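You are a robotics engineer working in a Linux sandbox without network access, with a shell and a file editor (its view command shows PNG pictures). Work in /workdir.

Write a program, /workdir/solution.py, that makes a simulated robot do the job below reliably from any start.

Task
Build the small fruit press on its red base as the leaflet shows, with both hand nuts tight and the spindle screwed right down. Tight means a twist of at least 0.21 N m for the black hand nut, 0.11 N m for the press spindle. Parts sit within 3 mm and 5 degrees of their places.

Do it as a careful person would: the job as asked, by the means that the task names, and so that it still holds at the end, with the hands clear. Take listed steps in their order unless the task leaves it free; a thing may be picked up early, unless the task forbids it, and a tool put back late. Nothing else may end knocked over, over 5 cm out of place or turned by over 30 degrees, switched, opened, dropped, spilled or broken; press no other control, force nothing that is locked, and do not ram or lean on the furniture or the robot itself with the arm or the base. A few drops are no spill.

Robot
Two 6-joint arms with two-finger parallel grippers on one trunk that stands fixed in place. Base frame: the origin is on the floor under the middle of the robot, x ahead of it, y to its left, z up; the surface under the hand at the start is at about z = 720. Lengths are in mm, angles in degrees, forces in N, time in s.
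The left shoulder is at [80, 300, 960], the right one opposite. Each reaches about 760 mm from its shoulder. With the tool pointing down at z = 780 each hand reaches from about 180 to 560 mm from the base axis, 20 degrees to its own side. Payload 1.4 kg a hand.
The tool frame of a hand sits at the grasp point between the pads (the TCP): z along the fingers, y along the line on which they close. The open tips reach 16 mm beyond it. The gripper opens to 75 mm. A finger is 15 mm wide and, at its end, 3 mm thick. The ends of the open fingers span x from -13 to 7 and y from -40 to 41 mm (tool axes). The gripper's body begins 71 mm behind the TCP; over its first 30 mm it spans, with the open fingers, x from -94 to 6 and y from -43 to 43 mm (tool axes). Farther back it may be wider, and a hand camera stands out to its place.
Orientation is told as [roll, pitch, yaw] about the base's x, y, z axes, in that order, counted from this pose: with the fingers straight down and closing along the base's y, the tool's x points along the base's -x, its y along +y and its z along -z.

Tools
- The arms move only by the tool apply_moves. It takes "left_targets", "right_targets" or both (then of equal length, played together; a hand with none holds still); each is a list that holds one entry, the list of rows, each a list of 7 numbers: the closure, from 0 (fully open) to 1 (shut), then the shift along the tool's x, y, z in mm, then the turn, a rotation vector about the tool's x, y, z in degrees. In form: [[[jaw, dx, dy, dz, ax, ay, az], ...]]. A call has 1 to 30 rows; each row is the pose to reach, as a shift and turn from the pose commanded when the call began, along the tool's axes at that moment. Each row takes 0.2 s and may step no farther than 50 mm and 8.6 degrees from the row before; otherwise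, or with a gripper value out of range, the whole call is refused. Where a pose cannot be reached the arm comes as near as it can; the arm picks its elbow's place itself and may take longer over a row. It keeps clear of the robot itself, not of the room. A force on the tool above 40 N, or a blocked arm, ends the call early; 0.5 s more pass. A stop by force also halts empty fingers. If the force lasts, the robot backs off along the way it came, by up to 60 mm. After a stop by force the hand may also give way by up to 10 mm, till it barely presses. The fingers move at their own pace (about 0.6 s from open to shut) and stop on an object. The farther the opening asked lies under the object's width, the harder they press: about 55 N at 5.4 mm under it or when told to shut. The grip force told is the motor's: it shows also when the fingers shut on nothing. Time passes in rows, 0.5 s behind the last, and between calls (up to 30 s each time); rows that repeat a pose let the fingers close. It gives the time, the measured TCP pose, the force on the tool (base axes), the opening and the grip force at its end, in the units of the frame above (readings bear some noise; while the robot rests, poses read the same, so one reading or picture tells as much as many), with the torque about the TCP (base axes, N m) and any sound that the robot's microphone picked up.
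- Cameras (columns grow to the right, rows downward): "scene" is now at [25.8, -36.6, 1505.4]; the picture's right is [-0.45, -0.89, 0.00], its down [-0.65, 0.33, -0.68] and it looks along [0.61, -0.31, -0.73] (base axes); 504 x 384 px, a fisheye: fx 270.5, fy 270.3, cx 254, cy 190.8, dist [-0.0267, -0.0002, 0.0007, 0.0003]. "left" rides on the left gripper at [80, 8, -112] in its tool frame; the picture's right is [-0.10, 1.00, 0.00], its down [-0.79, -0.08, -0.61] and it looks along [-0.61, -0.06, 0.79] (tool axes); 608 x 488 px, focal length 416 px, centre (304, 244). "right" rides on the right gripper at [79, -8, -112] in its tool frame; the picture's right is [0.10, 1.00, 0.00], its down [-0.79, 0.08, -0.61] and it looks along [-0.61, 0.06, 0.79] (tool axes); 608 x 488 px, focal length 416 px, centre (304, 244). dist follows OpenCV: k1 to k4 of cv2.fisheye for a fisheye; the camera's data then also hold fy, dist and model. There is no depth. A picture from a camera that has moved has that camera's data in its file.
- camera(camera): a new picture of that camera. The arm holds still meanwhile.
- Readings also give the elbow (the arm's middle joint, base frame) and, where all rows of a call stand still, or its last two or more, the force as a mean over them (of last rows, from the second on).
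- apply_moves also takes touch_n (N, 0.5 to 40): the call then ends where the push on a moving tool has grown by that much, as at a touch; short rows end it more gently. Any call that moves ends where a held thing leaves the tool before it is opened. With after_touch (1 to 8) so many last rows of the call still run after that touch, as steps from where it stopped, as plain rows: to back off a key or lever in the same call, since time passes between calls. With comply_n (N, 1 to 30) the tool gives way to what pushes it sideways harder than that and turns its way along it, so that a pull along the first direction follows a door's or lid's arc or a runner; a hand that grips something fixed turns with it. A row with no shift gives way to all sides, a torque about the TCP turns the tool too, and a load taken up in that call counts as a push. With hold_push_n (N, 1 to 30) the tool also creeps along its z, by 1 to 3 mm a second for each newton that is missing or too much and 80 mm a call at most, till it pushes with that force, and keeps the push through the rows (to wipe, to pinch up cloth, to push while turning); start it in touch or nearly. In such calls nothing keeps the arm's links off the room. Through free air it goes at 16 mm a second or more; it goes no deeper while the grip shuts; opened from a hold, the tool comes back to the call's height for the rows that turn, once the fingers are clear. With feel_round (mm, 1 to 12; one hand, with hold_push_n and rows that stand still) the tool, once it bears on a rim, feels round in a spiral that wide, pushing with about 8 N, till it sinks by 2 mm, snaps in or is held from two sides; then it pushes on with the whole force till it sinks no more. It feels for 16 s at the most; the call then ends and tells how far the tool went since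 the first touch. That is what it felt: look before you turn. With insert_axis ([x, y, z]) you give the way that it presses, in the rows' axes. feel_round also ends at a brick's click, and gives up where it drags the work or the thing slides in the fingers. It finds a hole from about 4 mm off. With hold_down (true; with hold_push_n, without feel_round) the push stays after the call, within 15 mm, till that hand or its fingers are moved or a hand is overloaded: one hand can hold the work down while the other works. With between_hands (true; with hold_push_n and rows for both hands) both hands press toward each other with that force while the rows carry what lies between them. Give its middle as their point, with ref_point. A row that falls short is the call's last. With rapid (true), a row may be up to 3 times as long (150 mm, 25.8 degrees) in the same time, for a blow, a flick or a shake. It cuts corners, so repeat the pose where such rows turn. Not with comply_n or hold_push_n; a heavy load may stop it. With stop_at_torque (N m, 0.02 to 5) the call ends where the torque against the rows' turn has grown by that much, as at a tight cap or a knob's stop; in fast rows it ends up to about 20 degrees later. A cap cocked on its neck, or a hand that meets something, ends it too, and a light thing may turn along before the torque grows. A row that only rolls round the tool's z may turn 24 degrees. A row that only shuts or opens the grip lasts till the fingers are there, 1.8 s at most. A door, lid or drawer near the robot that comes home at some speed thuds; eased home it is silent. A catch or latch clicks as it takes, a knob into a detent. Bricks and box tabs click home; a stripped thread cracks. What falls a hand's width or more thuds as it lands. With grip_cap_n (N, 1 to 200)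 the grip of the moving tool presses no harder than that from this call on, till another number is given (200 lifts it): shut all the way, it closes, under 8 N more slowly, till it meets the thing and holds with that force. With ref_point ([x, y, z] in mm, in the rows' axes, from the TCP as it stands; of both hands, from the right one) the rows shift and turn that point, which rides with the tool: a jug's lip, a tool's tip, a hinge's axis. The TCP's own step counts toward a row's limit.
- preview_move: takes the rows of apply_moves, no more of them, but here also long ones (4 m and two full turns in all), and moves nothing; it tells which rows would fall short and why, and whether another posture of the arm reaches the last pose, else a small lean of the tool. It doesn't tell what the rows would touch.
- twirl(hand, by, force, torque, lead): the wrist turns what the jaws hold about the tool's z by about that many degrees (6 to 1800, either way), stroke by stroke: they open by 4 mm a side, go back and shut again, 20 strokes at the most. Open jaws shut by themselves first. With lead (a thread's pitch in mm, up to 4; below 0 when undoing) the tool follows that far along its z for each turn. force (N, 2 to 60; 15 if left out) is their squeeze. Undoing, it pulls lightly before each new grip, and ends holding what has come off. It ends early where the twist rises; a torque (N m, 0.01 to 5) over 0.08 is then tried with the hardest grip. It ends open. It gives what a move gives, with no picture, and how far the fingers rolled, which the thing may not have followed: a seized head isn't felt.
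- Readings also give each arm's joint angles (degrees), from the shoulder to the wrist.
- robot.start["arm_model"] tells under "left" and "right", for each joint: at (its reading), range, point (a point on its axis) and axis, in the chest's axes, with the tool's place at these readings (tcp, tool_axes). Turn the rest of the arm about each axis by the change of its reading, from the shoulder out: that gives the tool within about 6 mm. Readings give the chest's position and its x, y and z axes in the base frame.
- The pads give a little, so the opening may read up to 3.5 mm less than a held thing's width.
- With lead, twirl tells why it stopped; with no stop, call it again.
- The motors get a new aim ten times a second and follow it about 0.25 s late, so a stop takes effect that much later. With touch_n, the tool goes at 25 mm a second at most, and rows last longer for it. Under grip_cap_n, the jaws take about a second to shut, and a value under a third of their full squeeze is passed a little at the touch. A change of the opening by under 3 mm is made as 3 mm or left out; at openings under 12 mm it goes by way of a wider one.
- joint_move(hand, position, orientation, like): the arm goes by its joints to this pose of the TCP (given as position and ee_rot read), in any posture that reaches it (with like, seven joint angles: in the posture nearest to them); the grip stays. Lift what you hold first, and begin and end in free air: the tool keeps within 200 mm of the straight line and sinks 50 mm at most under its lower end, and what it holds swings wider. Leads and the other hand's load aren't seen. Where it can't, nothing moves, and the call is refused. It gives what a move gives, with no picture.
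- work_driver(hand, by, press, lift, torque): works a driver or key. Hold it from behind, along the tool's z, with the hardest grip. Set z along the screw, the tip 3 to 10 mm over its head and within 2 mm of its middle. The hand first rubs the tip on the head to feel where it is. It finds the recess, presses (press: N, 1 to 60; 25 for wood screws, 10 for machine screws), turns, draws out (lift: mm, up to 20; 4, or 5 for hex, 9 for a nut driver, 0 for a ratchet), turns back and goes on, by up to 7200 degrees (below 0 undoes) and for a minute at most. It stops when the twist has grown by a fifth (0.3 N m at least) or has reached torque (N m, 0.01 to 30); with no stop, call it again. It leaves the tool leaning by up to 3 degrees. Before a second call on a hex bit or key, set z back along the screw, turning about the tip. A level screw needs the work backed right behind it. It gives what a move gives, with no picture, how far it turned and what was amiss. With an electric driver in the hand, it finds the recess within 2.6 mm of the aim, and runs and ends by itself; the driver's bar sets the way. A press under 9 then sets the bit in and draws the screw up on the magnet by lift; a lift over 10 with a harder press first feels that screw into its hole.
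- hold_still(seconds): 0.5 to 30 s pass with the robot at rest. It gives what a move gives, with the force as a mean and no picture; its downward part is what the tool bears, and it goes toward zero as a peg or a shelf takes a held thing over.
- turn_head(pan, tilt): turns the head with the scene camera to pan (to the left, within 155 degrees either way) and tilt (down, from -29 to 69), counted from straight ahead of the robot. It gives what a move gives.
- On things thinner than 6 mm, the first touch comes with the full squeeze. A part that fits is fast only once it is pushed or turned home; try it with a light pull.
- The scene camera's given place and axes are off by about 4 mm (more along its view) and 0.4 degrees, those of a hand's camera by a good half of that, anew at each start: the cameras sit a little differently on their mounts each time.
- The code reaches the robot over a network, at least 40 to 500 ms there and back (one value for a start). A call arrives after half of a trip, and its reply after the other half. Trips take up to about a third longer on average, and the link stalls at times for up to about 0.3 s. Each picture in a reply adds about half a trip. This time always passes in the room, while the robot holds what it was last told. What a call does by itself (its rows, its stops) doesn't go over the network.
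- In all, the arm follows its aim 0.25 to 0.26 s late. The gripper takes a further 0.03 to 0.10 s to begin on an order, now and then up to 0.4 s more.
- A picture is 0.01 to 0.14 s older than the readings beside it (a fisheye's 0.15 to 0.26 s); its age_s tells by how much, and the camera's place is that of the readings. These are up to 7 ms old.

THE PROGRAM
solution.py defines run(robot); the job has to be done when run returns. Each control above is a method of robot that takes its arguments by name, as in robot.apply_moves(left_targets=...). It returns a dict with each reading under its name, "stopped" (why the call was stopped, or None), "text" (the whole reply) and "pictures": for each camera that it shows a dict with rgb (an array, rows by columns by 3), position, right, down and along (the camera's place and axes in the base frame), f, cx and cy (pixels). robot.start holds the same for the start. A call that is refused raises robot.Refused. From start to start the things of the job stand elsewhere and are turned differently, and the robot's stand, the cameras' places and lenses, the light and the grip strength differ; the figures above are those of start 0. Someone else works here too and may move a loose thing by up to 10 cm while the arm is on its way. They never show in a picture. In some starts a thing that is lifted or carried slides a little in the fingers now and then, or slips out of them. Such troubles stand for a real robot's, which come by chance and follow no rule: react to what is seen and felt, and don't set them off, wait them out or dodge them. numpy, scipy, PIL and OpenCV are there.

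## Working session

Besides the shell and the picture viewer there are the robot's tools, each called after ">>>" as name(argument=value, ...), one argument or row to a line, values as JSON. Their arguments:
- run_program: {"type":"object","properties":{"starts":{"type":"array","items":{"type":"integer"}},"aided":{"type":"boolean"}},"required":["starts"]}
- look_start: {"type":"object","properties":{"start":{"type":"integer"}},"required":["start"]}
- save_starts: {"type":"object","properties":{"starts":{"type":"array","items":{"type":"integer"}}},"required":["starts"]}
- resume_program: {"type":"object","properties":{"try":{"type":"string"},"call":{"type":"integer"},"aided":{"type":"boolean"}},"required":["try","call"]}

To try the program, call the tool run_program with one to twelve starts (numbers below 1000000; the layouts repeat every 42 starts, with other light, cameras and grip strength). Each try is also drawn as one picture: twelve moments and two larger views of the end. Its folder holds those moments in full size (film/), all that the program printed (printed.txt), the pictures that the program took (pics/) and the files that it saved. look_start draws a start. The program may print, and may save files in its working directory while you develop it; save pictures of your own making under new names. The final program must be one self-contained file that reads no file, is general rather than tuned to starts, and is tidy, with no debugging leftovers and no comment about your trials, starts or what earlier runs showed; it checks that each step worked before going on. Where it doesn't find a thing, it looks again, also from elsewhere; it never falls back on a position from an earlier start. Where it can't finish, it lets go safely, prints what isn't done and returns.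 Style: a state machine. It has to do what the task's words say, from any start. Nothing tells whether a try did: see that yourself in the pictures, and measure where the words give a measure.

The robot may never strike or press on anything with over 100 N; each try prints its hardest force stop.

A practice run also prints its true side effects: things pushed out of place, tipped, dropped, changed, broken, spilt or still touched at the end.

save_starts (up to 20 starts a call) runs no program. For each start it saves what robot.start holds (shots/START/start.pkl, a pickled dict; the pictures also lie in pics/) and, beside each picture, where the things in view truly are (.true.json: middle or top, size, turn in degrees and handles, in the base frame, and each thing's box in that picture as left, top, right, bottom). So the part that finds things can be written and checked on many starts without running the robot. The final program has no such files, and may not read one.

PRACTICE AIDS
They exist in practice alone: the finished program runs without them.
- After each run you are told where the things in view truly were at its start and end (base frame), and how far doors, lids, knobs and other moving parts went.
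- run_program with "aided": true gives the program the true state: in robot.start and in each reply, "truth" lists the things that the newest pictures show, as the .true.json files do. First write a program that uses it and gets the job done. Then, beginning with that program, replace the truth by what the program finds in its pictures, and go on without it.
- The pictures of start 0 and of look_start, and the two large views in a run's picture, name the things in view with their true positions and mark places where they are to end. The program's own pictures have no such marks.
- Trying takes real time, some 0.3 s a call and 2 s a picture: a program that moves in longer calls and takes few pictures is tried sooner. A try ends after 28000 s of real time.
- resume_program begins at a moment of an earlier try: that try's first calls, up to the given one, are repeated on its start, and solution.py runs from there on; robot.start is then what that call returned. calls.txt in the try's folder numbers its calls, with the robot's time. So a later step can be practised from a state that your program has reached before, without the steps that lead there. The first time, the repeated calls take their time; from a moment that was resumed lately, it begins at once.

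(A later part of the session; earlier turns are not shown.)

```bash
cd /workdir && cat src/f_arm.py
```

```text
# ---------------------------------------------------------------- the room as far as it is known, and the arms

GEAR_PLAY = 0.1
STIFFNESS = np.array([1.4, 1.4, 1.4, 0.175, 0.175, 0.175])


class Trouble(Exception):
    """A step did not go as it should."""


class Stopped(Trouble):
    """A move ended early."""


class Thing:
    def __init__(self, name, shape, frame, built=False):
        self.name, self.shape, self.frame, self.built = name, shape, frame, built


class Room:
    """The things found so far. Whatever lies beyond the kit's area counts as occupied, and so does
    the area itself, up to the height of the clutter, till it has been surveyed."""

    def __init__(self):
        body = Shape()
        body.box(np.eye(4), 122, 400, TABLE, 930)
        for y in (300, -300):
            body.drum(65, y, 65, 930, 1000)
        self.things, self.base = [Thing("robot", body, np.eye(4), True)], None
        self.far = self.right = self.left = 0.0
        self.clutter = 140.0

    def set_base(self, frame):
        self.base = Thing("base", make_base(), frame, True)
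        self.things.insert(0, self.base)
        self.far, self.right, self.left = frame[0, 3] + 245, frame[1, 3] - 420, frame[1, 3] + 420

    def named(self, name):
        return [thing for thing in self.things if thing.name == name]

    def loose(self, name):
        return [thing for thing in self.named(name) if not thing.built]

    def add(self, thing):
        """Takes in a thing that was found, and widens the kit's area so that it lies within."""
        self.things.append(thing)
        x, y, _ = thing.frame[:3, 3]
        self.far, self.right, self.left = max(self.far, x + 60), min(self.right, y - 70), max(self.left, y + 70)

    def clearance(self, points, ignore=()):
        flat = points.reshape(-1, 3)
        x, y, z = flat.T
        least = np.maximum(np.minimum(self.far - x, np.minimum(self.left - y, y - self.right)), z - TABLE - 240)
        least = np.minimum(np.maximum(least, 260 - x), z - TABLE - self.clutter)
        for thing in self.things:
            if thing not in ignore:
                least = np.minimum(least, thing.shape.distance(carry(inv(thing.frame), flat), 90.0))
        return least.reshape(points.shape[:-1])


def heading(yaw, tilt):
    """The tool's orientation: leaning forward by tilt, with forward turned left by yaw."""
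    return rot(Z * yaw) @ rot(-Y * tilt) @ DOWNWARD


def between(a, b, shares):
    """Frames on the straight way from a to b."""
    turn = rotvec(inv(a) @ b)
    return np.array([pose(a[:3, 3] + s * (b[:3, 3] - a[:3, 3]), a[:3, :3] @ rot(s * turn)) for s in shares])


def eased(count):
    """Shares of a way that takes count rows at full pace, with a gentle start and end."""
    pace = np.r_[0.5, np.ones(count - 1), 0.4, 0.1] if count > 1 else np.ones(1)
    return np.cumsum(pace) / pace.sum()


def strides(frames, shift, turn):
    """How many rows of this shift or turn it takes from each frame to the next."""
    steps = np.array([untwist(inv(a) @ b) for a, b in zip(frames, frames[1:])])
    return np.maximum(np.linalg.norm(steps[:, :3], axis=1) / shift, np.linalg.norm(steps[:, 3:], axis=1) / turn)


def hand_balls(opening):
    """Balls (x, y, z, radius) that stand for the hand in collision checks, in the tool's frame."""
    balls = []
    for finger in finger_sections(opening):
        for near, far, count in zip(finger, finger[1:], (5, 3, 2)):
            for share in np.arange(count) / count:
                ring = near + share * (far - near)
                steps = np.linspace(0, 1, 3 if count == 5 else 6)[:, None]
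                for a, b in ((0, 3), (1, 2)):
                    balls += [(*point, 0.08 * max(-point[2] - 5, 0)) for point in ring[a] + steps * (ring[b] - ring[a])]
    balls += [(x, y, -78, 16) for x in np.linspace(-80, -6, 5) for y in np.linspace(-33, 33, 5)]
    balls += [(-44, 0, -115, 40), (-44, 0, -150, 40), (0, 0, -130, 18), (30, 0, -130, 18), (58, 0, -125, 18),
              (84, 0, -118, 20)]
    return np.array(balls)


class Arm:
    """One arm. Its joints are the motors' readings; its frames are true ones."""

    def __init__(self, robot, side, room):
        self.robot, self.side, self.room = robot, side, room
        self.chain = Chain(robot.start, side)
        self.outward = np.sign(self.chain.points[0, 1])
        self.joints, self.slop = self.chain.rest, 0.0
        self.note(robot.start)
        self.told_mount = inv(self.chain.forward(self.joints)) @ View(robot.start["pictures"][side]).told
        self.calibration = Calibration(self.chain, self.told_mount)
        self.friction = Friction()
        self.wanted = self.command = self.joints
        self.bias = np.eye(4)
        self.closure = 0.0
        self.load = self.grip = self.in_hand = self.as_taken = None

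    def note(self, reply):
        rotation = Rotation.from_euler("xyz", reply[self.side + "_ee_rot"], degrees=True).as_matrix() @ DOWNWARD
        self.locate(pose(reply[self.side + "_position"], rotation), np.delete(reply[self.side + "_joint angles"], 2))
        self.opening = reply[self.side + "_opening"]
        self.force = np.array(reply[self.side + "_wrist_force"])
        self.moment = np.array(reply[self.side + "_moment"])

    def locate(self, read, seed):
        """Takes in a read pose. The first joint's link trails its motor within the gear's play."""
        joints = self.chain.solve(read, seed)[0]
        self.slop = np.clip(joints[0] - self.joints[0], -GEAR_PLAY, GEAR_PLAY)
        joints[0] -= self.slop
        self.joints = joints

    def frame_at(self, joints):
        return self.bias @ self.calibration.true(joints)

    @property
    def tool(self):
        return self.frame_at(self.joints)

    @property
    def eye(self):
        return self.tool @ self.calibration.mount

    def look(self):
        view = View(self.robot.camera(camera=self.side)["pictures"][self.side])
        self.locate(view.told @ inv(self.told_mount), self.joints)
        return view

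    def bearing(self, point):
        """The direction from the shoulder to a point."""
        x, y = (point - self.chain.points[0])[:2]
        return np.degrees(np.arctan2(y, x))

    def reach(self, frames):
        """The joints for each frame, and the degrees they have to spare (negative if out of reach)."""
        joints, miss = self.calibration.joints(frames, self.chain.rest)
        return joints, np.where(miss < 0.2, self.chain.slack(joints), -99.0)

    def clearance(self, joints, opening=None, ignore=(), laden=True):
        """For each joint vector, how far the hand, the forearm and the load stay from the room's things."""
        joints = np.atleast_2d(joints)
        balls = hand_balls(self.opening if opening is None else opening)
        if self.load and laden:
            skin = carry(self.in_hand, self.load.shape.points)
            balls = np.vstack([balls, np.c_[skin, np.abs(self.load.shape.radii)]])
        tools, pivots = self.calibration.true(joints), self.chain.links(joints)[2]
        points = balls[:, :3] @ tools[:, :3, :3].transpose(0, 2, 1) + tools[:, None, :3, 3]
        forearm = pivots[:, 3:4] + np.linspace(0, 0.6, 4)[:, None] * (pivots[:, 2:3] - pivots[:, 3:4])
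        points = np.concatenate([points, forearm, pivots[:, 4:]], 1)
        radii = np.r_[balls[:, 3], [45.0] * 6]
        return (self.room.clearance(points, (self.load, *ignore)) - radii).min(1)

    def column(self, frame, lowest=0.0):
        """Of the frames straight over this one, the lowest that is well clear of the room, else the best in reach."""
        rises = lowest + np.arange(0, 150, 10.0)
        frames = np.array([shifted(frame, rise * Z) for rise in rises])
        joints, slack = self.reach(frames)
        count = max(np.cumprod(slack > 3).sum(), 1)
        room, rises = self.clearance(joints[:count]), rises[:count]
        return frames[np.where(room >= 25, 1000 - rises, room + 0.08 * rises).argmax()]

    def send(self, commands, **options):
        """Runs one row for each joint command, or more where the step is long. Raises Stopped if the arm is."""
        commands = np.vstack([self.command, np.clip(commands, self.chain.low, self.chain.high)])
        counts = strides(self.chain.forward(commands), 45, 8).astype(int) + 1
        commands = np.vstack([np.linspace(a, b, count + 1)[1:] for a, b, count in zip(commands, commands[1:], counts)])
        for first in range(0, len(commands), 20):
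            chunk = commands[first:first + 20]
            back = inv(self.chain.forward(self.command))
            rows = [[self.closure, *untwist(back @ frame).tolist()] for frame in self.chain.forward(chunk)]
            reply = self.robot.apply_moves(**{self.side + "_targets": [rows]}, **options)
            self.note(reply)
            self.command = chunk[-1]
            emptied = self.load and self.opening < 5
            if reply["stopped"] or emptied or "out of reach" in reply["text"]:
                self.wanted, self.command = self.joints, self.joints + np.eye(6)[0] * self.slop
                LOG('STOP', reply["stopped"], [l for l in reply["text"].split('\n') if 'reach' in l])
                raise Stopped(f"the {self.side} arm was stopped: {reply['stopped'] or ('emptied' if emptied else 'out of reach')}")

    def follow(self, path, free=True, **options):
        """Leads the joints along a path: in free air from where they are, else from where they should be."""
        last = self.joints if free else self.wanted
        lead, commands, run = self.friction.bounded(self.command - last), [], np.zeros(6)
        for joints in path:
            lead = self.friction.lead(lead, joints - last)
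            run = np.where(run * (joints - last) < 0, 0, run) + joints - last
            commands.append(joints + lead)
            last = joints
        self.wanted = last
        self.send(commands, **options)
        if free:
            self.friction.learn(self.command - self.joints, run)

    def bear(self, frames, point, forces):
        """Goes through the frames with the joints strained so that a point of the tool pushes with these forces."""
        path = self.path_through(frames)
        tools, axes, pivots = self.chain.links(path + self.calibration.bends(path, self.calibration.x))
        levers = (tools[:, :3, :3] @ point + tools[:, :3, 3])[:, None] - pivots
        torques = (np.cross(axes, levers) * np.reshape(forces, (-1, 1, 3))).sum(2) / 1000
        self.follow(path + torques / STIFFNESS, False)

    def path_through(self, frames):
        path, miss = self.calibration.joints(inv(self.bias) @ np.asarray(frames), self.joints)
        if miss.max() > 10:
            raise Trouble(f"the {self.side} arm can't reach there")
        return path

    def go(self, goal, pace=22.0, free=True):
        """Goes straight to the goal, by at most pace mm a row."""
        start = self.tool if free else self.frame_at(self.wanted)
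        count = int(strides([start, goal], pace, 6)[0]) + 1
        self.follow(self.path_through(between(start, goal, eased(count))), free)

    def settle(self, goal, within=0.6, pace=22.0, tries=4):
        """Goes to the goal through free air and corrects what is left over."""
        for _ in range(tries):
            self.go(goal, pace)
            if np.abs((self.tool - goal)[:3, 3] * (1, 1, 0.6)).max() < within:
                break

    def route(self, goal):
        """A joint path to the goal by two corners, which are moved about till it keeps clear of the room."""
        start = self.joints
        ends = self.clearance([start, goal])

        def rated(detour):
            corners = [start, *np.clip(detour + (start, goal), self.chain.low + 4, self.chain.high - 4), goal]
            path = np.vstack([np.linspace(a, b, int(np.abs((b - a) * (1, 1, 1, .5, .5, .4)).max() / 1.5) + 2)
                              for a, b in zip(corners, corners[1:])])
            places = self.chain.forward(path)[:, :3, 3]
            gone = np.r_[0, np.cumsum(np.linalg.norm(np.diff(places, axis=0), axis=1))]
            wanted = np.minimum(25, np.minimum(ends[0] + 0.15 * gone, ends[1] + 0.15 * (gone[-1] - gone)) - 2)
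            return (self.clearance(path) - np.minimum(wanted, 0.75 * wanted)).min(), detour, path

        lifts = [np.array([0, -1.0, 0, 0.5, 0, 0]) * k for k in (0, 7, 14, 24)] + [np.array([0, -22, 12, 8, 0, 0.0])]
        detours = sorted(map(np.array, itertools.product(lifts, lifts)), key=lambda pair: np.abs(pair).sum())
        best, dice = rated(detours[0]), np.random.default_rng(0)
        for turn in range(1, 150):
            if best[0] >= 0:
                break
            nudge = dice.normal(0, dice.choice((3, 10)), (2, 6)) * (dice.random((2, 1)) < 0.7)
            best = max(best, rated(detours[turn] if turn < len(detours) else best[1] + nudge), key=lambda way: way[0])
        LOG('  route', turn, best[0], ends)
        if best[0] < -8:
            raise Trouble(f"no clear way for the {self.side} arm")
        return best[2]

    def travel(self, goal):
        """Goes to the goal frame by a clear way."""
        joints, slack = self.reach(goal)
        if slack < -4:
            raise Trouble(f"the {self.side} arm can't reach there")
        path = self.route(joints)
        gone = np.r_[0, np.cumsum(strides(self.chain.forward(path), 32 if self.load else 38, 7) + 1e-9)]
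        marks = eased(int(gone[-1]) + 1) * gone[-1]
        self.bias = np.eye(4)
        self.follow(np.array([np.interp(marks, gone, column) for column in path.T]).T)

    def back_off(self, distance=45.0):
        """Draws the hand back along its fingers, or more steeply where that is out of reach."""
        frames = np.array([shifted(self.tool, share * distance * unit(lift * Z - self.tool[:3, 2]))
                           for share in (1, 0.7, 0.45) for lift in (0, 1, 10)])
        misses = self.calibration.joints(inv(self.bias) @ frames, self.joints)[1]
        self.go(frames[np.maximum(misses, 0.2).argmin()], 10)

    def relax(self):
        self.follow([self.joints] * 2, False)

    def set_opening(self, opening, **options):
        """Moves the fingers, with the arm at ease where it is."""
        self.closure = float(np.clip(1 - opening / 75.0, 0, 1))
        self.follow([self.joints] * 3, **options)

    def viewpoint(self, point, yaw, tilt, distance):
        """The tool's frame from which the camera sees the point, beside the fingers, at this distance."""
        spot = self.calibration.mount[:3, 3] + distance * unit(np.array([-0.38, 0, 1]))
        rotation = heading(self.bearing(point) + yaw, tilt)
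        return pose(point - rotation @ spot, rotation)

    def lookout(self, point, yaw, tilt, distance):
        """Of the viewpoints that are well in reach and clear, the nearest to the one asked."""
        choices = np.array(list(itertools.product(range(-60, 61, 15), range(0, 45, 5), distance + np.array([-60, -20, 20]))))
        frames = np.array([self.viewpoint(point, *choice) for choice in choices])
        joints, slack = self.reach(frames)
        merit = 3 * np.minimum(slack, 8) + np.minimum(self.clearance(joints), 35)
        return frames[(merit - np.abs(choices - (yaw, tilt, distance)) @ (0.1, 0.2, 0.04)).argmax()]

    def screens(self, ignore=()):
        """Everything that may hide something from the hand's camera."""
        back, hand = inv(self.eye), inv(self.calibration.mount)
        found = [(make_gripper(self.opening), hand, 1.5)]
        return found + [(thing.shape, hand @ self.in_hand if thing is self.load else back @ thing.frame, 1.5)
                        for thing in self.room.things if thing not in ignore]

    def park(self):
        if self.outward * self.tool[1, 3] < 450 or self.tool[2, 3] < TABLE + 280:
            self.travel(pose((240, self.outward * 480, TABLE + 310), heading(self.outward * 45, 10)))

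    def find_mount(self, view):
        """Finds where the camera sits on the hand, from the fingers' outline."""
        mount = self.told_mount
        fit = Fit(view, [make_fingers(self.opening)], lambda x: [inv(mount @ twist(x))], [2, 2, 3, 0.2, 0.2, 0.2])
        fit.search(20)
        fit.refine((4, 2, 1, 0.6))
        LOG('mount', fit.x, fit.share)
        if fit.share[0] > 0.8:
            self.calibration.mount = mount @ twist(fit.x)
        return fit.share[0] > 0.8

    def sight_base(self, view):
        """Measures the camera's pose from the base in the view, and from the crossbar once that is on.

        An empty hand that sees enough of it learns from that for good.
        """
        marks = [self.room.base] + [thing for thing in self.room.named("crossbar") if thing.built]
        eye, doubt = self.eye, self.calibration.doubt(self.joints)[0]
        fit = Fit(view, [mark.shape for mark in marks], lambda x: [inv(eye @ twist(x)) @ mark.frame for mark in marks],
                  3 * doubt, self.screens(marks))
        if doubt[3:].max() > 0.4:
            fit.search(70, [(0, 0, 0, 0, 0, roll) for roll in doubt[5] * np.linspace(-2, 2, 5)])
            fit.refine((5, 3))
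        fit.refine()
        LOG('  base', self.side, fit.x, fit.found, fit.share)
        if fit.found.sum() < max(20, 0.65 * fit.expected.sum()):
            return False
        if not self.load and fit.found[0] >= 60:
            self.calibration.learn(self.joints, eye @ twist(fit.x), 4 * fit.covariance)
        self.bias = eye @ twist(fit.x) @ inv(self.calibration.true(self.joints) @ self.calibration.mount)
        return True

    def calibrate(self, count):
        """Looks at the base from the places of which the calibration knows least, till it has so many sightings."""
        centre = self.room.base.frame[:3, 3] + 60 * Z
        frames = np.array([self.viewpoint(centre, yaw, tilt, distance) for yaw in range(-80, 81, 20)
                           for tilt in (5, 15, 25, 35, 45) for distance in (230, 270, 320, 380, 430)])
        joints, slack = self.reach(frames)
        merit = np.where((slack > 8) & (self.clearance(joints) > 35), 0.0, -np.inf)
        choice = (merit - np.abs(joints - self.chain.rest).sum(1) + 3 * self.clearance(joints)).argmax()
        for _ in range(count + 6):
            if len(self.calibration.sightings) >= count:
                return
            if self.calibration.sightings:
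                choice = (merit + np.linalg.norm(self.calibration.doubt(joints) / Calibration.SCATTER, axis=1)).argmax()
            merit[choice] = -np.inf
            self.travel(frames[choice])
            view = self.look()
            if self.calibration.mount is not self.told_mount or self.find_mount(view):
                self.sight_base(view)
            choice = (merit - np.abs(joints - self.joints).sum(1)).argmax()
        raise Trouble(f"the {self.side} hand's camera did not find the base")
```

```bash
cd /workdir && cat src/g_plan.py src/h_hand.py
```

```text
# ---------------------------------------------------------------- ways to hold the parts

HALVES = (0, 180)
ROUND = tuple(range(0, 360, 12))
APPROACH_PLAY = 12.0
FINGERTIP = np.array([1.0, 0, 15.5])


class Grip:
    """The fingertips go depth beyond a point of the part and close along the part's y, turned by yaw.

    They let go by opening spare more than the width. Steep tilts and long levers are worth avoiding.
    """

    def __init__(self, point, depth, yaw, width, spare, tilt):
        rotation = heading(yaw, tilt)
        self.frame = pose(np.asarray(point, float) - rotation @ (FINGERTIP - depth * Z), rotation)
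        self.tilt, self.width, self.spare = tilt, width, spare
        self.cost = 0.06 * tilt + 0.04 * point[2] + 0.25 * max(tilt + point[2] / 2 - 68, 0)


class Kind:
    """A sort of part: its shape, the turns that leave it the same, and its grips.

    It is lifted straight by lift where it is taken, and lowered straight by drop to its seat.
    If it misses the seat's opening by more than play, it comes to rest rim above the seat.
    In the fingers it may sag sideways by about sag degrees.
    """

    def __init__(self, shape, turns, holds, lift, drop, rim, play, sag=0.3):
        self.shape, self.turns, self.lift, self.drop, self.rim, self.play = shape, turns, lift, drop, rim, play
        self.sag = sag
        self.grips = [Grip(*hold, tilt) for hold in holds for tilt in range(0, 55, 5)]


STAVE_HOLDS = [((0, 0, 92), 8, 0, 31, 4), ((0, 0, 72), 9, 0, 31, 4), ((0, 0, 86), 9, 90, 12, 6), ((0, 0, 72), 9, 90, 12, 6)]
KINDS = {
    "stave": Kind(make_stave(), HALVES, STAVE_HOLDS, 70, 100, 22.3, (1.4, 0.3)),
    "hoop": Kind(make_hoop(), ROUND, [((0, 68.6, 5), 0, yaw, 16, 6) for yaw in HALVES], 30, 40, 17, (2, 2), 3),
    "plunger": Kind(make_plunger(), ROUND, [((0, 0, 116), 8, 0, 28, 10)], 30, 115, 23, (2, 2)),
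    "cap": Kind(make_cap(), ROUND, [((0, 0, 7), 3, 0, 30, 10)], 25, 25, 9.7, (1, 1)),
    "crossbar": Kind(make_bar(), HALVES, [((0, 0, 9), 4, 0, 34, 10)], 30, 40, 25.6, (0.9, 0.9)),
    "nut": Kind(make_nut(), ROUND, [((0, 0, 13), 6, 0, 32, 10)], 25, 25, 8.3, (1, 1)),
    "spindle": Kind(make_spindle(), HALVES, [((0, 0, HANDLE), 8, 0, 28, 10)], 40, 40, 22.7, (0.5, 0.5)),
}


def rate_holds(arm, frames, grips, rise, ignore, extra=0.0):
    """How well the arm can hold the part at each frame with each grip, there and raised by rise."""
    merits = np.full((len(frames), len(grips)), -np.inf)
    tools = np.array([[frame @ grip.frame for grip in grips] for frame in frames])
    facing = wrap(np.degrees(np.arctan2(-tools[..., 0, 1], tools[..., 1, 1])) - arm.bearing(frames[0][:3, 3]))
    rows, columns = np.nonzero(np.abs(facing) < 112)
    joints, slack = arm.reach(tools[rows, columns])
    slack = np.minimum(slack, arm.reach(pose(rise * Z) @ tools[rows, columns])[1])
    openings, costs = np.array([(grip.width + grip.spare + extra, grip.cost) for grip in grips])[columns].T
    for opening in set(openings[slack > 3]):
        some = (slack > 3) & (openings == opening)
        room = arm.clearance(joints[some], opening, ignore, laden=False)
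        merits[rows[some], columns[some]] = (0.7 * np.minimum(room, 8) + 3 * np.minimum(room - 2, 0) - costs[some]
                                             + 0.3 * np.minimum(slack[some], 18)
                                             - 0.015 * np.abs(facing[rows[some], columns[some]]))
    return merits


def spun(frame, turns):
    return [frame @ upright(0, 0, 0, turn) for turn in turns]


class Plan:
    """Which arm takes a thing by which grip, how the thing is turned for that, its seat, and how far
    the arm can turn it clockwise there."""

    def __init__(self, merit, arm, thing, grip, turn, seat, sweep):
        self.merit, self.arm, self.thing, self.grip = merit, arm, thing, grip
        self.turn, self.seat, self.sweep = turn, seat, sweep


def rate_picks(arm, thing):
    kind = KINDS[thing.name]
    return rate_holds(arm, spun(thing.frame, kind.turns), kind.grips, kind.lift, [thing], APPROACH_PLAY)


def rate_places(arm, thing, seats, ignore=()):
    kind = KINDS[thing.name]
    merits = rate_holds(arm, seats, kind.grips, kind.drop, [thing, *ignore])
    return seats, merits, np.zeros(merits.shape)


def rate_turns(arm, thing, seat):
    """Rates the thing's turns on a thread by how far the arm can go on turning it from each."""
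    kind, point = KINDS[thing.name], seat[:3, 3]
    seats = spun(upright(*point, arm.bearing(point)), range(80, -81, -10))
    possible = rate_holds(arm, seats, kind.grips, kind.drop, [thing]) > -9
    sweeps = 10.0 * np.array([np.cumprod(possible[first:], 0).sum(0) - 1 for first in range(len(seats))])
    return seats, np.where(sweeps >= 60, 0.1 * sweeps - [grip.cost for grip in kind.grips], -np.inf), sweeps


def best_plan(arm, thing, picks, seats, places, sweeps):
    kind = KINDS[thing.name]
    total = picks.max(0) + places.max(0)
    grip = total.argmax()
    seat = places[:, grip].argmax()
    return Plan(total[grip], arm, thing, kind.grips[grip], kind.turns[picks[:, grip].argmax()], seats[seat],
                sweeps[seat, grip])


def best_of(plans):
    return max(plans, key=lambda plan: plan.merit)


def plan_move(arms, thing, rate):
    """The best way for one of the arms to bring the thing to one of the places that rate(arm) tells."""
    return best_of(best_plan(arm, thing, rate_picks(arm, thing), *rate(arm)) for arm in arms)


def plan_strokes(arms, thing, seat):
    """The best way for one of the arms to go on turning a thing that is on its thread."""
    free = np.zeros((1, len(KINDS[thing.name].grips)))
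    return best_of(best_plan(arm, thing, free, *rate_turns(arm, thing, seat)) for arm in arms)


def resting_place(arm):
    """Where the arm can stand its load for a new grip: a stave on a block of a rack, all else where it was."""
    thing = arm.load
    if thing.name != "stave":
        return thing.frame
    places = [rack.frame @ upright(SLOT_STEP * block + shift, 0, 26, yaw) for rack in arm.room.named("rack")
              for block in (-1.5, -0.5, 0.5, 1.5) for shift in (0, -4, 4) for yaw in range(0, 360, 45)]
    joints, slack = arm.reach(np.array(places) @ inv(arm.in_hand))
    feet = np.array([carry(place, thing.shape.points[thing.shape.points[:, 2] > 30]) for place in places])
    merits = (np.minimum(slack, 12) + np.minimum(arm.clearance(joints, arm.opening + 18, laden=False), 12)
              + 2 * np.minimum(arm.room.clearance(feet, [thing]).min(1), 12))
    return places[merits.argmax()]


def plan_staves(arms, staves, pockets):
    """Shares out the staves among the pockets, which are filled in the given order; a plan for each pocket."""
    room, kind = arms[0].room, KINDS["stave"]
    picks = [[rate_picks(arm, stave) for arm in arms] for stave in staves]
    present, table = list(room.things), []
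    for pocket in pockets:
        places = [rate_places(arm, staves[0], spun(pocket, HALVES), staves) for arm in arms]
        table.append([best_of(best_plan(arm, stave, pick, *place) for arm, pick, place in zip(arms, own, places))
                      for stave, own in zip(staves, picks)])
        room.things.append(Thing("stave", kind.shape, pocket))
    room.things[:] = present
    merits = np.maximum([[plan.merit for plan in row] for row in table], -1000)
    return [table[i][j] for i, j in zip(*linear_sum_assignment(merits, maximize=True))]


# ---------------------------------------------------------------- taking and placing

def fit_thing(arm, view, thing, sigma, reach=0):
    """Fits a thing that stands in the room; reach is how many pixels from its known place it is sought."""
    placed = inv(arm.eye) @ thing.frame
    fit = Fit(view, [thing.shape], lambda x: [placed @ twist(x)], sigma, arm.screens([thing]))
    if reach:
        fit.search(reach)
        fit.refine((3, 2))
    fit.refine()
    LOG('  fit', thing.name, fit.x, fit.found, fit.share)
    SHOW(thing.name, view, fit)
    return fit


def update(arm, view, thing, sigma, reach=0):
    fit = fit_thing(arm, view, thing, sigma, reach)
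    if fit.found[0] < 15 or fit.share[0] < 0.68:
        raise Trouble(f"the {thing.name} is not where it was")
    thing.frame = thing.frame @ twist(fit.x)


def look_at_load(arm, view):
    """Measures how the load lies in the hand, where it may have slid down and tipped."""
    hand, screens, sag = inv(arm.calibration.mount), arm.screens([arm.load]), KINDS[arm.load.name].sag

    def about(motion, sigma):
        return Fit(view, [arm.load.shape], lambda x: [hand @ twist(x) @ twist(motion) @ arm.as_taken], sigma, screens)

    def moved(fit):
        return untwist(inv(hand) @ fit.scene(fit.x)[0] @ inv(arm.as_taken))

    def merit(fit):
        shift, turn = np.linalg.norm(moved(fit).reshape(2, 3), axis=1)
        return 3 * fit.found[0] - 2 * fit.expected[0] - 8 * min(shift / 3.5, 1) ** 2 - 0.2 * shift - turn

    slides = [(*(-down * arm.as_taken[:3, 2]), 0, 0, 0) for down in range(-6, 25, 2)]
    wide = about(np.zeros(6), [8, 0.4, 15, sag, 6, 0.25])
    wide.search(2, [np.add(slide, (0, 0, 0, roll, tip, 0)) for slide in slides for tip in range(-9, 10, 3)
                    for roll in range(-2 * int(sag), 2 * int(sag) + 1, 2)])
    fit = max((about(start, [1.5, 0.4, 1.5, sag, 2, 0.25]).refine() for start in (*slides, wide.x)), key=merit)
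    motion = moved(fit)
    arm.in_hand = twist(motion) @ arm.as_taken
    LOG('  load', arm.load.name, motion, fit.found, fit.share, 'op', arm.opening); SHOW('load', view, fit)
    if np.abs(motion).max() > 3:
        arm.as_taken = arm.in_hand
        LOG('SLID')


def grips(arm):
    return arm.grip.width - 4.5 < arm.opening < arm.grip.width + 2.5


def holds_badly(arm):
    shift, turn = np.linalg.norm(untwist(arm.in_hand @ arm.grip.frame).reshape(2, 3), axis=1)
    return shift > 9 or turn > 7


def take(plan):
    arm, thing, grip = plan.arm, plan.thing, plan.grip
    thing.frame, arm.grip = thing.frame @ upright(0, 0, 0, plan.turn), grip
    arm.set_opening(grip.width + grip.spare + APPROACH_PLAY)
    backs = np.array([thing.frame @ grip.frame @ pose((0, 0, -back)) for back in (110, 90, 70, 50)])
    joints, slack = arm.reach(backs)
    arm.travel(backs[((slack > 2) & (arm.clearance(joints) > 8)).argmax()])
    update(arm, arm.look(), thing, [10, 10, 3.5, 0.7, 0.7, 3], 25)
    arm.go(thing.frame @ grip.frame @ pose((0, 0, -38)))
    update(arm, arm.look(), thing, [2.5, 2.5, 2, 0.5, 0.5, 1], 6)
    arm.settle(thing.frame @ grip.frame, 1.0, 12)
    error = untwist(inv(arm.tool) @ thing.frame @ grip.frame)
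    LOG('  grasp err', untwist(inv(thing.frame @ grip.frame) @ arm.tool))
    arm.set_opening(0, grip_cap_n=200)
    LOG('  opening', arm.opening)
    if not grips(arm):
        raise Trouble(f"the fingers missed the {thing.name}")
    arm.load = thing
    arm.in_hand = arm.as_taken = twist(error * (1, 0, 1, 0, 1, 0)) @ inv(grip.frame)
    arm.go(arm.column(arm.tool, 30), 10)
    LOG('  lifted', arm.tool[:3, 3], arm.opening, arm.force)


def offset_from(arm, seat):
    """Where the load is, in its seat's axes."""
    return untwist(inv(seat) @ arm.tool @ arm.in_hand)


def holding_at(arm, seat, offset):
    """The tool's frame that puts the load at this offset, a shift with or without a turn, from its seat."""
    return seat @ twist(np.r_[offset, 0, 0, 0]) @ inv(arm.in_hand)


def hover(arm, seat, height):
    """Brings the load to this height over its seat and lines it up by the camera. Gives the last view."""
    arm.travel(arm.column(holding_at(arm, seat, height * Z), 6))
    for _ in range(3):
        view = arm.look()
        look_at_load(arm, view)
        arm.sight_base(view)
        rise = offset_from(arm, seat)[2]
        LOG('  hover', offset_from(arm, seat))
        if rise < height + 25:
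            return view
        arm.settle(holding_at(arm, seat, rise * Z), 1.2)
        arm.go(holding_at(arm, seat, (height + 6) * Z), 7)
    raise Trouble(f"the {arm.load.name} does not come down to its place")


def cross_check(arm, helper, seat):
    """Lets the other hand's camera see how the load stands over the base."""
    arm.load.frame, origin = arm.tool @ arm.in_hand, arm.load.frame
    helper.travel(helper.lookout(seat[:3, 3] + 50 * helper.outward * Y, -10 * helper.outward, 35, 280))
    view = helper.look()
    if helper.sight_base(view):
        fit = fit_thing(helper, view, arm.load, [2, 2, 1.5, 0.7, 0.7, 0.7])
        if fit.share[0] > 0.65:
            arm.bias = arm.load.frame @ twist(fit.x) @ inv(arm.load.frame) @ arm.bias
    helper.park()
    arm.load.frame = origin


class Opening:
    """Where an opening may lie about its supposed place, given the landings that missed it."""

    MARKS = np.linspace(-4, 4, 41)

    def __init__(self, play):
        self.play = play
        self.odds = (2 + self.MARKS[:, None] ** 2 + self.MARKS ** 2) ** -2.5

    def hits(self, places, axis, blur):
        return 1 / (1 + np.exp((np.abs(np.subtract.outer(places, self.MARKS)) - self.play[axis]) / blur))

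    def aim(self):
        chance = self.hits(self.MARKS, 0, 0.3) @ self.odds @ self.hits(self.MARKS, 1, 0.3)
        return self.MARKS[list(np.unravel_index(chance.argmax(), chance.shape))]

    def missed(self, place):
        self.odds *= 1 - 0.9 * np.outer(self.hits(place[0], 0, 0.18), self.hits(place[1], 1, 0.18))


def bear_on(arm, seat, offsets, forces):
    """Leads the load through offsets from its seat while its foot pushes with these forces, in the seat's axes."""
    arm.bear([holding_at(arm, seat, offset) for offset in offsets], arm.in_hand[:3, 3], np.dot(forces, seat[:3, :3].T))
    return offset_from(arm, seat)


def creep(arm, seat, step, force, end, lean=(0, 0, 0)):
    """Edges the load on by steps under a steady force, till it is at the end or goes no further."""
    here = first = offset_from(arm, seat)[:3]
    way, stalls = unit(step), 0
    while here @ way < end and stalls < 2:
        anchor = np.where(force, here, first)
        offsets = [(*(anchor + share * step), *lean) for share in (0.5, 1, 1)]
        before, here = here, bear_on(arm, seat, offsets, force)[:3]
        stalls = 0 if (here - before) @ way > 0.25 * step @ way else stalls + 1
        LOG('   creep', here, arm.force)
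    return here


def press(arm, seat):
    """Lowers the load, as it lies, till it bears on something. Tells how high it stays."""
    return creep(arm, seat, -4 * Z, -1.5 * Z, 6)[2]


def lift_to(arm, seat, offset):
    """Takes the load off what it bears on, and brings it to this offset in free air."""
    here = offset_from(arm, seat)
    if here[2] < offset[2] - 4:
        arm.go(holding_at(arm, seat, (*here[:2], offset[2], *here[3:])), 5, free=False)
    arm.settle(holding_at(arm, seat, offset), 1.0, 7, 3)


def peck(arm, seat, place, rim, rub=0.0):
    """Sets the load down lightly at this place, and rubs it to and fro along the seat's y with this force."""
    lift_to(arm, seat, (*place, rim + 7))
    rows = [(5, 0, 0), (2.5, 0, 0), (0, 0, 0), (-2, 0, 1), (-3.5, 0, 2)]
    if rub:
        rows += [(-3.5, share * rub, 3) for share in (0.5, 1, 1, 0, -1, -1, 0, 0.5, 0)]
    return bear_on(arm, seat, [(*place, rim + rise) for rise, _, _ in rows], [(0, y, -z) for _, y, z in rows])


def insert(arm, seat, rub=0.0):
    """Tries the load on its seat's opening till it sinks in, and presses it home."""
    kind = KINDS[arm.load.name]
    opening = Opening(kind.play)
    for attempt in range(1, 25):
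        aim = opening.aim()
        landing = peck(arm, seat, aim, kind.rim, rub * (attempt > 1))
        LOG('  peck', aim, landing, arm.force)
        height = press(arm, seat)
        if height < min(kind.rim - 6, 10):
            return
        if height > kind.rim + 8:
            raise Trouble(f"something lies in the way of the {arm.load.name}")
        opening.missed(aim)
        if attempt % 4 == 0 or height < kind.rim - 5:
            lift_to(arm, seat, (*aim, kind.rim + 8))
            look_at_load(arm, arm.look())
    raise Trouble(f"the {arm.load.name} does not go in")


def rock_in(arm, seat, across, way):
    """Sets the stave down leaning, so that one corner dips into the pocket, slides it along the seat's y
    till that corner meets the wall, and rights it. Tells if it has sunk in."""
    rim, lean, shove = KINDS["stave"].rim, -5.0 * way * X, 2.5 * way * Y - 3 * Z
    lift_to(arm, seat, (across, -6 * way, rim + 8, *lean))
    LOG('  start', offset_from(arm, seat))
    rows = ((5.5, 0), (3, 0), (1, 0), (-1, 1), (-2, 2), (-2, 3))
    bear_on(arm, seat, [(across, -6 * way, rim + rise, *lean) for rise, _ in rows], [-force * Z for _, force in rows])
    corner = creep(arm, seat, 3 * way * Y, shove, 7, lean)
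    if corner[1] * way >= 7:
        return False
    shares = np.linspace(0.2, 1, 5)
    landing = bear_on(arm, seat, [(*(corner + share * (way * Y - 4 * Z)), *(1 - share) * lean) for share in shares], shove)
    LOG('  righted', landing)
    return press(arm, seat) < rim - 12


def insert_stave(arm, seat):
    """Rocks the stave into its pocket. It slides forward or sideways: drawn backward, it would lift off."""
    forward = arm.tool[:3, 2] @ seat[:3, 1]
    for attempt, across in enumerate((0, 0, 2, -2, 1, -1, 3.5, -3.5) if arm.grip.width > 20 else (0, 0, 1)):
        sunk = rock_in(arm, seat, across, np.sign(forward) if abs(forward) > 0.2 else (-1) ** attempt)
        LOG('  rock', attempt, offset_from(arm, seat), arm.force)
        if sunk:
            return
        lift_to(arm, seat, (KINDS["stave"].rim + 8) * Z)
        look_at_load(arm, arm.look())
        if holds_badly(arm):
            break
    raise Trouble("the stave does not go in")


def release(arm):
    arm.relax()
    arm.load.frame = arm.tool @ arm.in_hand
    arm.load = None
    arm.set_opening(arm.grip.width + arm.grip.spare)
    arm.back_off()


def set_down(arm, place):
    """Stands the load on a flat place, or the spindle in its holder."""
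    thing = arm.load
    if thing.name == "spindle":
        hover(arm, place, KINDS["spindle"].rim + 9)
        insert(arm, place)
    else:
        hover(arm, place, 12)
        lift_to(arm, place, 8 * Z)
        press(arm, place)
    release(arm)
    thing.frame = upright(*thing.frame[:2, 3], place[2, 3], yaw_of(thing.frame))
```

```bash
cd /workdir && cat src/i_screw.py src/j_survey.py
```

```text
# ---------------------------------------------------------------- screwing

NUT_PITCH = 1.5
NUT_TWIST = 0.42
SPINDLE_PITCH = 1.75
SPINDLE_TWIST = 0.22
THREAD_START = {"nut": 8.3, "spindle": 11.5}


def arc(start, end):
    return start + eased(int(abs(end - start) / 7.7) + 1) * (end - start)


def swing(arm, seat, held, height, start, end, free, **options):
    """Swings the hand about the seat's axis, where a part at this height lies in it as held tells."""
    frames = [seat @ upright(0, 0, height, angle) @ inv(held) for angle in arc(start, end)]
    arm.follow(arm.path_through(frames), free, **options)


def start_thread(arm, seat, sweep):
    """Sets the load on its thread, turns it under a light push, and tries with a light pull if it has taken."""
    kind, start = KINDS[arm.load.name], THREAD_START[arm.load.name]
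    opening, clear = Opening(kind.play), kind.rim + 10
    for _ in range(12):
        aim = opening.aim()
        axis = seat @ pose((*aim, 0))
        peck(arm, axis, (0, 0), kind.rim)
        height = press(arm, axis)
        LOG('  landed', aim, offset_from(arm, seat), arm.force)
        if height < start + 5:
            low = bear_on(arm, axis, [(0, 0, height - 2, 0, 0, angle) for angle in arc(0, -sweep)], -5 * Z)[2]
            swung = axis @ upright(0, 0, 0, -sweep)
            high = creep(arm, swung, 4 * Z, 1.5 * Z, low + 6)[2]
            LOG('  turned', low, 'pulled', offset_from(arm, swung), arm.force)
            if high < low + 5:
                return
            lift_to(arm, swung, clear * Z)
            swing(arm, axis, arm.in_hand, clear, -sweep, 0, True)
        lift_to(arm, axis, clear * Z)
        opening.missed(aim)
        look_at_load(arm, arm.look())
    raise Trouble(f"the {arm.load.name} does not take its thread")


def gauge(arm, thing, seat, height):
    """Looks how high the thing stands on its thread, and how a handle is turned. Gives None if it isn't seen."""
    thing.frame = seat @ pose(height * Z)
    view = arm.look()
    arm.sight_base(view)
    placed, handle = inv(arm.eye) @ thing.frame, thing.name == "spindle"
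    fit = Fit(view, [thing.shape], lambda x: [placed @ upright(*x)], [1, 1, 3, 90 if handle else 0.01], arm.screens([thing]))
    if handle:
        fit.search(14, [(0, 0, 0, yaw) for yaw in range(0, 180, 10)])
    fit.refine((4, 2.5, 1.5, 0.8, 0.6))
    LOG('  gauge', thing.name, fit.x, fit.found, fit.share, 'h', height + fit.x[2])
    SHOW(thing.name, view, fit)
    if fit.found[0] < 15 or fit.share[0] < 0.55:
        return None
    thing.frame = thing.frame @ upright(*fit.x)
    return height + fit.x[2]


def tighten(arm, seat, held, height):
    """Turns on in small steps for as long as the nut resists. Tells if it is tight."""
    arm.set_opening(0, grip_cap_n=200)
    start = offset = yaw_of(inv(seat) @ arm.tool @ held)
    twists = [0.0]
    while offset > start - 24 and (len(twists) < 3 or twists[-1] > 0.2):
        swing(arm, seat, held, height, offset, offset - 3, False)
        offset -= 3
        twists.append(arm.moment[2])
        LOG('  twist', start - offset, start - yaw_of(inv(seat) @ arm.tool @ held), arm.moment)
        if min(twists[-2:]) > NUT_TWIST:
            return True
    return False


def run_nut_down(plan):
    """Turns a nut that has taken its thread stroke by stroke, till it is tight."""
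    arm, nut, seat, grip = plan.arm, plan.thing, plan.seat, plan.grip
    held, height, middle = inv(grip.frame), nut.frame[2, 3] - seat[2, 3], -plan.sweep / 2
    arm.grip = grip
    arm.set_opening(grip.width + grip.spare)
    arm.travel(seat @ upright(0, 0, height, middle) @ grip.frame @ pose((0, 0, -35)))
    height = gauge(arm, nut, seat, height)
    if height is None:
        raise Trouble("the nut is not on its thread")
    arm.settle(seat @ upright(0, 0, height, middle) @ grip.frame, 1.0, 12)
    angle, tight = middle, False
    for stroke in range(1, 41):
        swing(arm, seat, held, height, angle, 0, True)
        if stroke % 4 == 0:
            height = gauge(arm, nut, seat, height) or height
        arm.set_opening(0, grip_cap_n=22)
        if not grips(arm):
            raise Trouble("the fingers missed the nut")
        try:
            swing(arm, seat, held, height, 0, -plan.sweep, False, stop_at_torque=0.25)
            resists = height < -0.5
        except Stopped:
            resists = True
        angle = yaw_of(inv(seat) @ arm.tool @ held)
        height = max(height + NUT_PITCH * angle / 360, -1)
        LOG('  stroke', stroke, angle, height, arm.moment, arm.opening)
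        tight = resists and height < 2 and tighten(arm, seat, held, height)
        arm.relax()
        arm.set_opening(grip.width + grip.spare)
        angle = yaw_of(inv(seat) @ arm.tool @ held)
        if tight:
            break
    swing(arm, seat, held, height, angle, middle, True)
    arm.back_off(35)
    height = gauge(arm, nut, seat, height) or height
    if not tight or height > 2:
        raise Trouble("the nut does not get tight")


class Crank:
    """Drives the spindle's handle round with the closed fingertips of the arm that is best placed for it."""

    RADIUS = 29.0
    TIP = np.array([-1.0, 0, 13])

    def __init__(self, arms, spindle, seat):
        self.spindle, self.seat = spindle, seat
        self.height = spindle.frame[2, 3] - seat[2, 3]
        self.lean(*max(itertools.product(arms, range(20, 45, 5)), key=self.rate))

    def lean(self, arm, tilt):
        bearing = arm.bearing(self.seat[:3, 3])
        self.arm, self.rotation = arm, heading(bearing, tilt)
        self.near = bearing + 180
        self.centre = self.seat[:3, 3] + 2 * compass(bearing) + (HANDLE - 11) * Z

    def rate(self, choice):
        self.lean(*choice)
        slack = self.arm.reach(np.array([self.frame(angle, rise, 42) for angle in range(0, 360, 45) for rise in (0, 54)]))[1]
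        return min(slack.min(), 12) - 0.3 * abs(choice[1] - 30)

    def frame(self, angle, height, radius=RADIUS):
        return pose(self.centre + radius * compass(float(angle)) + height * Z - self.rotation @ self.TIP, self.rotation)

    @property
    def tip(self):
        return carry(self.arm.tool, self.TIP)

    @property
    def angle(self):
        x, y, _ = self.tip - self.centre
        return np.degrees(np.arctan2(y, x))

    def gauge(self):
        self.arm.travel(self.frame(self.near, self.height + 36))
        self.height = gauge(self.arm, self.spindle, self.seat, self.height)
        if self.height is None:
            raise Trouble("the spindle is not on its thread")

    def holds_against_push(self):
        """Pushes the handle on, harder and harder. Tells if it stands the twist that makes it tight."""
        start = self.angle
        for force in (4, 7, 10, 12, 14):
            way = compass(self.angle - 90)
            frame = shifted(self.arm.tool, (self.centre + max(self.height, 0) * Z - self.tip) * Z)
            self.arm.bear([frame] * 6, self.TIP, np.outer(np.minimum(np.arange(4, 10) / 6, 1), force * way))
            felt = -self.arm.force @ way * np.linalg.norm((self.tip - self.seat[:3, 3])[:2]) / 1000
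            LOG('  push', force, wrap(start - self.angle), self.tip - self.centre, self.arm.force, felt)
            if wrap(start - self.angle) > 22:
                return False
            if force >= 10 and felt > SPINDLE_TWIST:
                return True
        return False

    def turn(self):
        """Cranks till the handle stands fast. Tells if it did."""
        arm, tight = self.arm, False
        angle = self.near + wrap(yaw_of(self.spindle.frame) + 80 - self.near, 180)
        arm.settle(self.frame(angle, self.height + 31, 40), 1.5)
        arm.settle(self.frame(angle, self.height, 40), 1.5, 8)
        arm.go(self.frame(angle, self.height), 8)
        while self.height > -3 and not tight:
            stride = 180 if self.height > 3.5 else 54
            arm.follow(arm.path_through([self.frame(angle - gone, max(self.height, 0))
                                         for gone in np.arange(18, stride + 1, 18)]), False)
            angle -= stride
            self.height -= SPINDLE_PITCH * stride / 360
            LOG('  crank', wrap(angle - self.near), self.height, wrap(self.angle - angle), self.tip - self.centre, arm.force)
            if wrap(self.angle - angle) > 32:
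                tight = self.holds_against_push()
                angle = self.angle
                arm.go(self.frame(angle, max(self.height, 0)), 6, free=False)
        self.height = max(self.height, 0)
        for rise in (0, 36):
            arm.go(self.frame(angle + 25, self.height + rise, 38), 8, free=False)
        return tight


# ---------------------------------------------------------------- finding the parts on the table

CELL = 2.5
BOARD = 6.0
LOOKOUT = np.array([-5500.0, 0, 8300])
WAYS = np.vstack([compass(np.arange(0, 180, 22.5)), unit(compass(np.arange(0, 360, 45.0)) + Z), Z])
SURVEY_SPOTS = {"left": ((-130, 110), (70, 180), (-90, 300), (100, 290)),
                "right": ((-130, -90), (70, -150), (-80, -310), (90, -310))}


def dark(r, g, b):
    return (g < 0.7) | (g < 1.1) & (r < 1.4 * b)


def red(r, g, b):
    return r > 1.6 * g


def yellow(r, g, b):
    return (b < 0.6 * g) & (g > 0.45) & (r < 2 * g)


def wooden(r, g, b):
    return (g > 0.3) & (r < 2.4 * g) & (r > 1.25 * b)


def standing(heights, yaws=(0,)):
    return [upright(0, 0, height, yaw) for height in heights for yaw in yaws]


APPEARANCE = {"crossbar": (red, standing([0], range(0, 180, 2))),
              "hoop": (dark, standing([0])),
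              "plunger": (wooden, standing([0])),
              "nut": (dark, standing([0, BOARD])),
              "spindle": (dark, standing([BOARD], range(0, 180, 12))),
              "cap": (yellow, standing([0, BOARD])),
              "stave": (wooden, standing([0, 26], range(0, 180, 10)))}


def find_base(view):
    """The base's frame from a view of the head's camera, or None."""
    back = inv(view.told)
    fit = Fit(view, [make_base()], lambda x: [back @ upright(470 + x[0], x[1], TABLE, x[2])], [150, 150, 15])
    fit.search(30, [(x, y, yaw) for x in (-70, 70) for y in (-140, 0, 140) for yaw in range(-15, 16, 5)])
    fit.refine((1.5, 0.8, 0.6))
    LOG('find_base', fit.x, fit.found, fit.share)
    return view.told @ fit.scene(fit.x)[0] if fit.found[0] > 150 and fit.share[0] > 0.5 else None


class Shot:
    """A hand camera's view from a known place; hand is the screen that the gripper makes in it."""

    def __init__(self, view, eye, hand):
        self.view, self.eye, self.hand = view, eye, hand
        pixels = np.stack(np.meshgrid(np.arange(view.width), np.arange(view.height)), -1)
        self.rays = ((pixels - view.centre) / view.focal).astype(np.float32)
        self.free = self.past_hand = self.past(*hand[:2])
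        self.level = np.median(view.rgb[self.free > 0.5][:, 1])
        self.maps = {}

    def past(self, shape, frame):
        """The pixels that a shape at this frame, in the camera's, leaves free."""
        coarse = self.rays[2::4, 2::4]
        far = 900 * np.c_[coarse.reshape(-1, 2), np.ones(coarse.size // 2)]
        hidden = shape.hides(carry(inv(frame), far), inv(frame)[:3, 3], 2.5).reshape(coarse.shape[:2])
        return cv2.resize(1 - hidden.astype(np.float32), (self.view.width, self.view.height))

    def evidence(self, cue):
        """How much each free pixel shows a paint, or lies near an edge that runs in one of the WAYS."""
        if cue not in self.maps:
            if callable(cue):
                found = cue(*np.moveaxis(self.view.rgb / self.level, 2, 0)).astype(np.float32)
            else:
                x, y, z = (WAYS[cue] @ self.eye[:3, :3]).astype(np.float32)
                run = unit(np.stack([x, y]) - self.rays * z)
                found = self.view.edges(run[..., 1:], -run[..., :1])
            self.maps[cue] = np.uint8(255 * cv2.GaussianBlur(cv2.dilate(found, np.ones((3, 3))), (0, 0), 1.2))
        return self.maps[cue] * (self.free / 255)

    def rectify(self, picture, corner, size):
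        """The picture as it falls on a level grid with its first cell at this corner."""
        (fx, fy), (cx, cy), back = self.view.focal, self.view.centre, inv(self.eye)
        mapping = [[fx, 0, cx], [0, fy, cy], [0, 0, 1]] @ np.c_[CELL * back[:3, 1], CELL * back[:3, 0], carry(back, corner)]
        return cv2.warpPerspective(picture, mapping, size[::-1], flags=cv2.INTER_LINEAR | cv2.WARP_INVERSE_MAP)


def shoot(arm, spot, yaw):
    """Looks at a spot on the table from well above, if it can with the hand turned by about yaw."""
    arm.travel(arm.lookout(spot, yaw, 5, 390))
    view = arm.look()
    arm.sight_base(view)
    SHOT(arm)
    return Shot(view, arm.eye, arm.screens()[0])


def nudged(frame, x):
    return shifted(turned(frame, x[3] * Z, frame[:3, 3]), x[:3])


def overlap(shape, frame, thing):
    skin, cores = (thing.shape.distance(carry(inv(thing.frame) @ frame, points)) < -2
                   for points in (shape.points[::2], [middle for _, middle, _ in shape.solids]))
    return skin.mean() > 0.08 or cores.mean() > 0.3


class Match:
    """A shape's frame, and how many of its visible samples lay on edges."""

    def __init__(self, frame, found, expected):
        self.frame = frame
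        self.merit = found - 1.5 * (expected - found)
        self.share = found / (expected + 12)


class Survey:
    """Seeks shapes over a grid of places on the table, in several shots at once."""

    SIZE, RIM = (188, 352), 60

    def __init__(self, room, shots):
        self.room, self.shots = room, shots
        self.corner = room.base.frame[:3, 3] + (-265, -520, 0)
        self.layers = {}

    def mask(self, thing):
        for shot in self.shots:
            shot.free = shot.free * shot.past(thing.shape, inv(shot.eye) @ thing.frame)

    def add(self, thing):
        self.room.add(thing)
        self.mask(thing)

    def layer(self, level, cue):
        """For each cell at this level, how well the shots agree on the cue."""
        if (level, cue) not in self.layers:
            grid = self.corner + CELL * np.array([-self.RIM, -self.RIM, level]), tuple(np.add(self.SIZE, 2 * self.RIM))
            total = sum(shot.rectify(shot.evidence(cue), *grid) for shot in self.shots)
            self.layers[level, cue] = total / (0.3 + sum(shot.rectify(shot.free, *grid) for shot in self.shots))
        return self.layers[level, cue]

    def support(self, points, cues):
        """For each cell, the mean evidence for the cues at these points about it."""
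        total = np.zeros(self.SIZE, np.float32)
        for (i, j, level), cue in zip(np.round(points / CELL).astype(int) + (self.RIM, self.RIM, 0), cues):
            total += self.layer(level, cue)[i:i + self.SIZE[0], j:j + self.SIZE[1]]
        return total / len(points)

    def scores(self, shape, paint, rest):
        eye = carry(inv(rest), LOOKOUT)
        points, sides = shape.seen_from(eye)
        seen = ~shape.hides(points, eye)
        ways = np.abs(shape.tangents[seen] @ rest[:3, :3].T @ WAYS.T).argmax(1)
        inner = carry(rest, (points + 2 * sides)[seen][::3])
        return self.support(carry(rest, points[seen]), ways) * (0.3 + self.support(inner, itertools.repeat(paint)))

    def candidates(self, shape, paint, rests, count):
        """The likeliest frames of the shape, leaving out the places of the things that are known."""
        best, choice = np.zeros(self.SIZE), np.zeros(self.SIZE, int)
        for index, rest in enumerate(rests):
            scores = self.scores(shape, paint, rest)
            choice[scores > best] = index
            best = np.maximum(best, scores)
        self.layers.clear()
        peaks = sorted(np.argwhere(best == cv2.dilate(best, np.ones((9, 9)))), key=lambda at: -best[tuple(at)])
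        frames = (pose(self.corner + CELL * np.array([i, j, 0])) @ rests[choice[i, j]] for i, j in peaks)
        return list(itertools.islice((frame for frame in frames if self.vacant(shape, frame)), count))

    def vacant(self, shape, frame):
        return not any(overlap(shape, frame, thing) for thing in self.room.things)

    def examine(self, shape, paint, frame, others=()):
        """Fits the shape in each shot, near this frame."""
        found, expected, painted, moves = 0, 0, 0, np.zeros(4)
        for shot in self.shots:
            back = inv(shot.eye)
            screens = [shot.hand] + [(thing.shape, back @ thing.frame, 1.5) for thing in (*self.room.things, *others)]
            fit = Fit(shot.view, [shape], lambda x: [back @ nudged(frame, x)], [2.5, 2.5, 1.5, 1.5], screens)
            trace = fit.traces()[0]
            if len(trace.points) >= 10:
                fit.refine((2.5, 1.2, 0.7))
                found, expected, moves = found + fit.found[0], expected + fit.expected[0], moves + fit.found[0] * fit.x
                inner = trace.pixels + (2.5 + trace.offsets(fit.scene(fit.x)[0]))[:, None] * trace.normals
                painted += fit.expected[0] * paint(*(shot.view.colours(inner) / shot.level).T).mean()
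        LOG('   exam', frame[:3, 3], yaw_of(frame), found, expected, found / (expected + 12), painted / max(expected, 1))
        return Match(nudged(frame, moves / max(found, 1)), found * (painted > 0.55 * expected), expected)

    def find_racks(self, former):
        """Finds the two racks, and the staves that stand in them."""
        full, rack, stave = make_full_rack(), make_rack(), KINDS["stave"].shape
        rated = []
        for frame in former + self.candidates(full, wooden, standing([0], range(-90, 90, 3)), 7):
            frame = self.examine(full, wooden, frame).frame
            frame[2, 3] = TABLE
            parts = [Thing("rack", rack, frame)] + [Thing("stave", stave, frame @ slot) for slot in SLOTS]
            matches = [self.examine(part.shape, wooden, part.frame, set(parts) - {part}) for part in parts]
            present = [0] + [index for index in range(1, 6) if matches[index].share > 0.64]
            rated.append((sum(matches[index].merit for index in present), [parts[index] for index in present]))
            LOG('  rack', frame[:3, 3], rated[-1][0], present)
        for merit, parts in sorted(rated, key=lambda pair: -pair[0]):
            if len(self.room.named("rack")) < 2 and merit > 0 and self.vacant(full, parts[0].frame):
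                for part in parts:
                    self.add(part)

    def find(self, name, count):
        shape, (paint, rests) = KINDS[name].shape, APPEARANCE[name]
        LOG('  find', name)
        matches = [self.examine(shape, paint, frame) for frame in self.candidates(shape, paint, rests, count + 4)]
        for match in sorted(matches, key=lambda match: -match.merit):
            if count and match.share > (0.76 if name == "stave" else 0.64) and self.vacant(shape, match.frame):
                self.add(Thing(name, shape, match.frame))
                count -= 1

    def take_stock(self, wanted):
        """Replaces the room's loose things by those that the shots show. Tells which wanted parts are missing."""
        room = self.room
        racks, holders = room.named("rack"), room.named("holder")
        room.things[:] = [thing for thing in room.things if thing.built]
        for shot in self.shots:
            shot.free = shot.past_hand
        for thing in room.things:
            self.mask(thing)
        if "stave" in wanted:
            self.find_racks([rack.frame for rack in racks])
        else:
            for rack in racks:
                self.add(rack)
        missing = []
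        for name in APPEARANCE:
            if wanted.count(name) > len(room.loose(name)):
                self.find(name, wanted.count(name) - len(room.loose(name)))
            missing += [name] * (wanted.count(name) - len(room.loose(name)))
        room.things += [Thing("holder", make_holder(), spindle.frame) for spindle in room.loose("spindle")] or holders
        return missing
```

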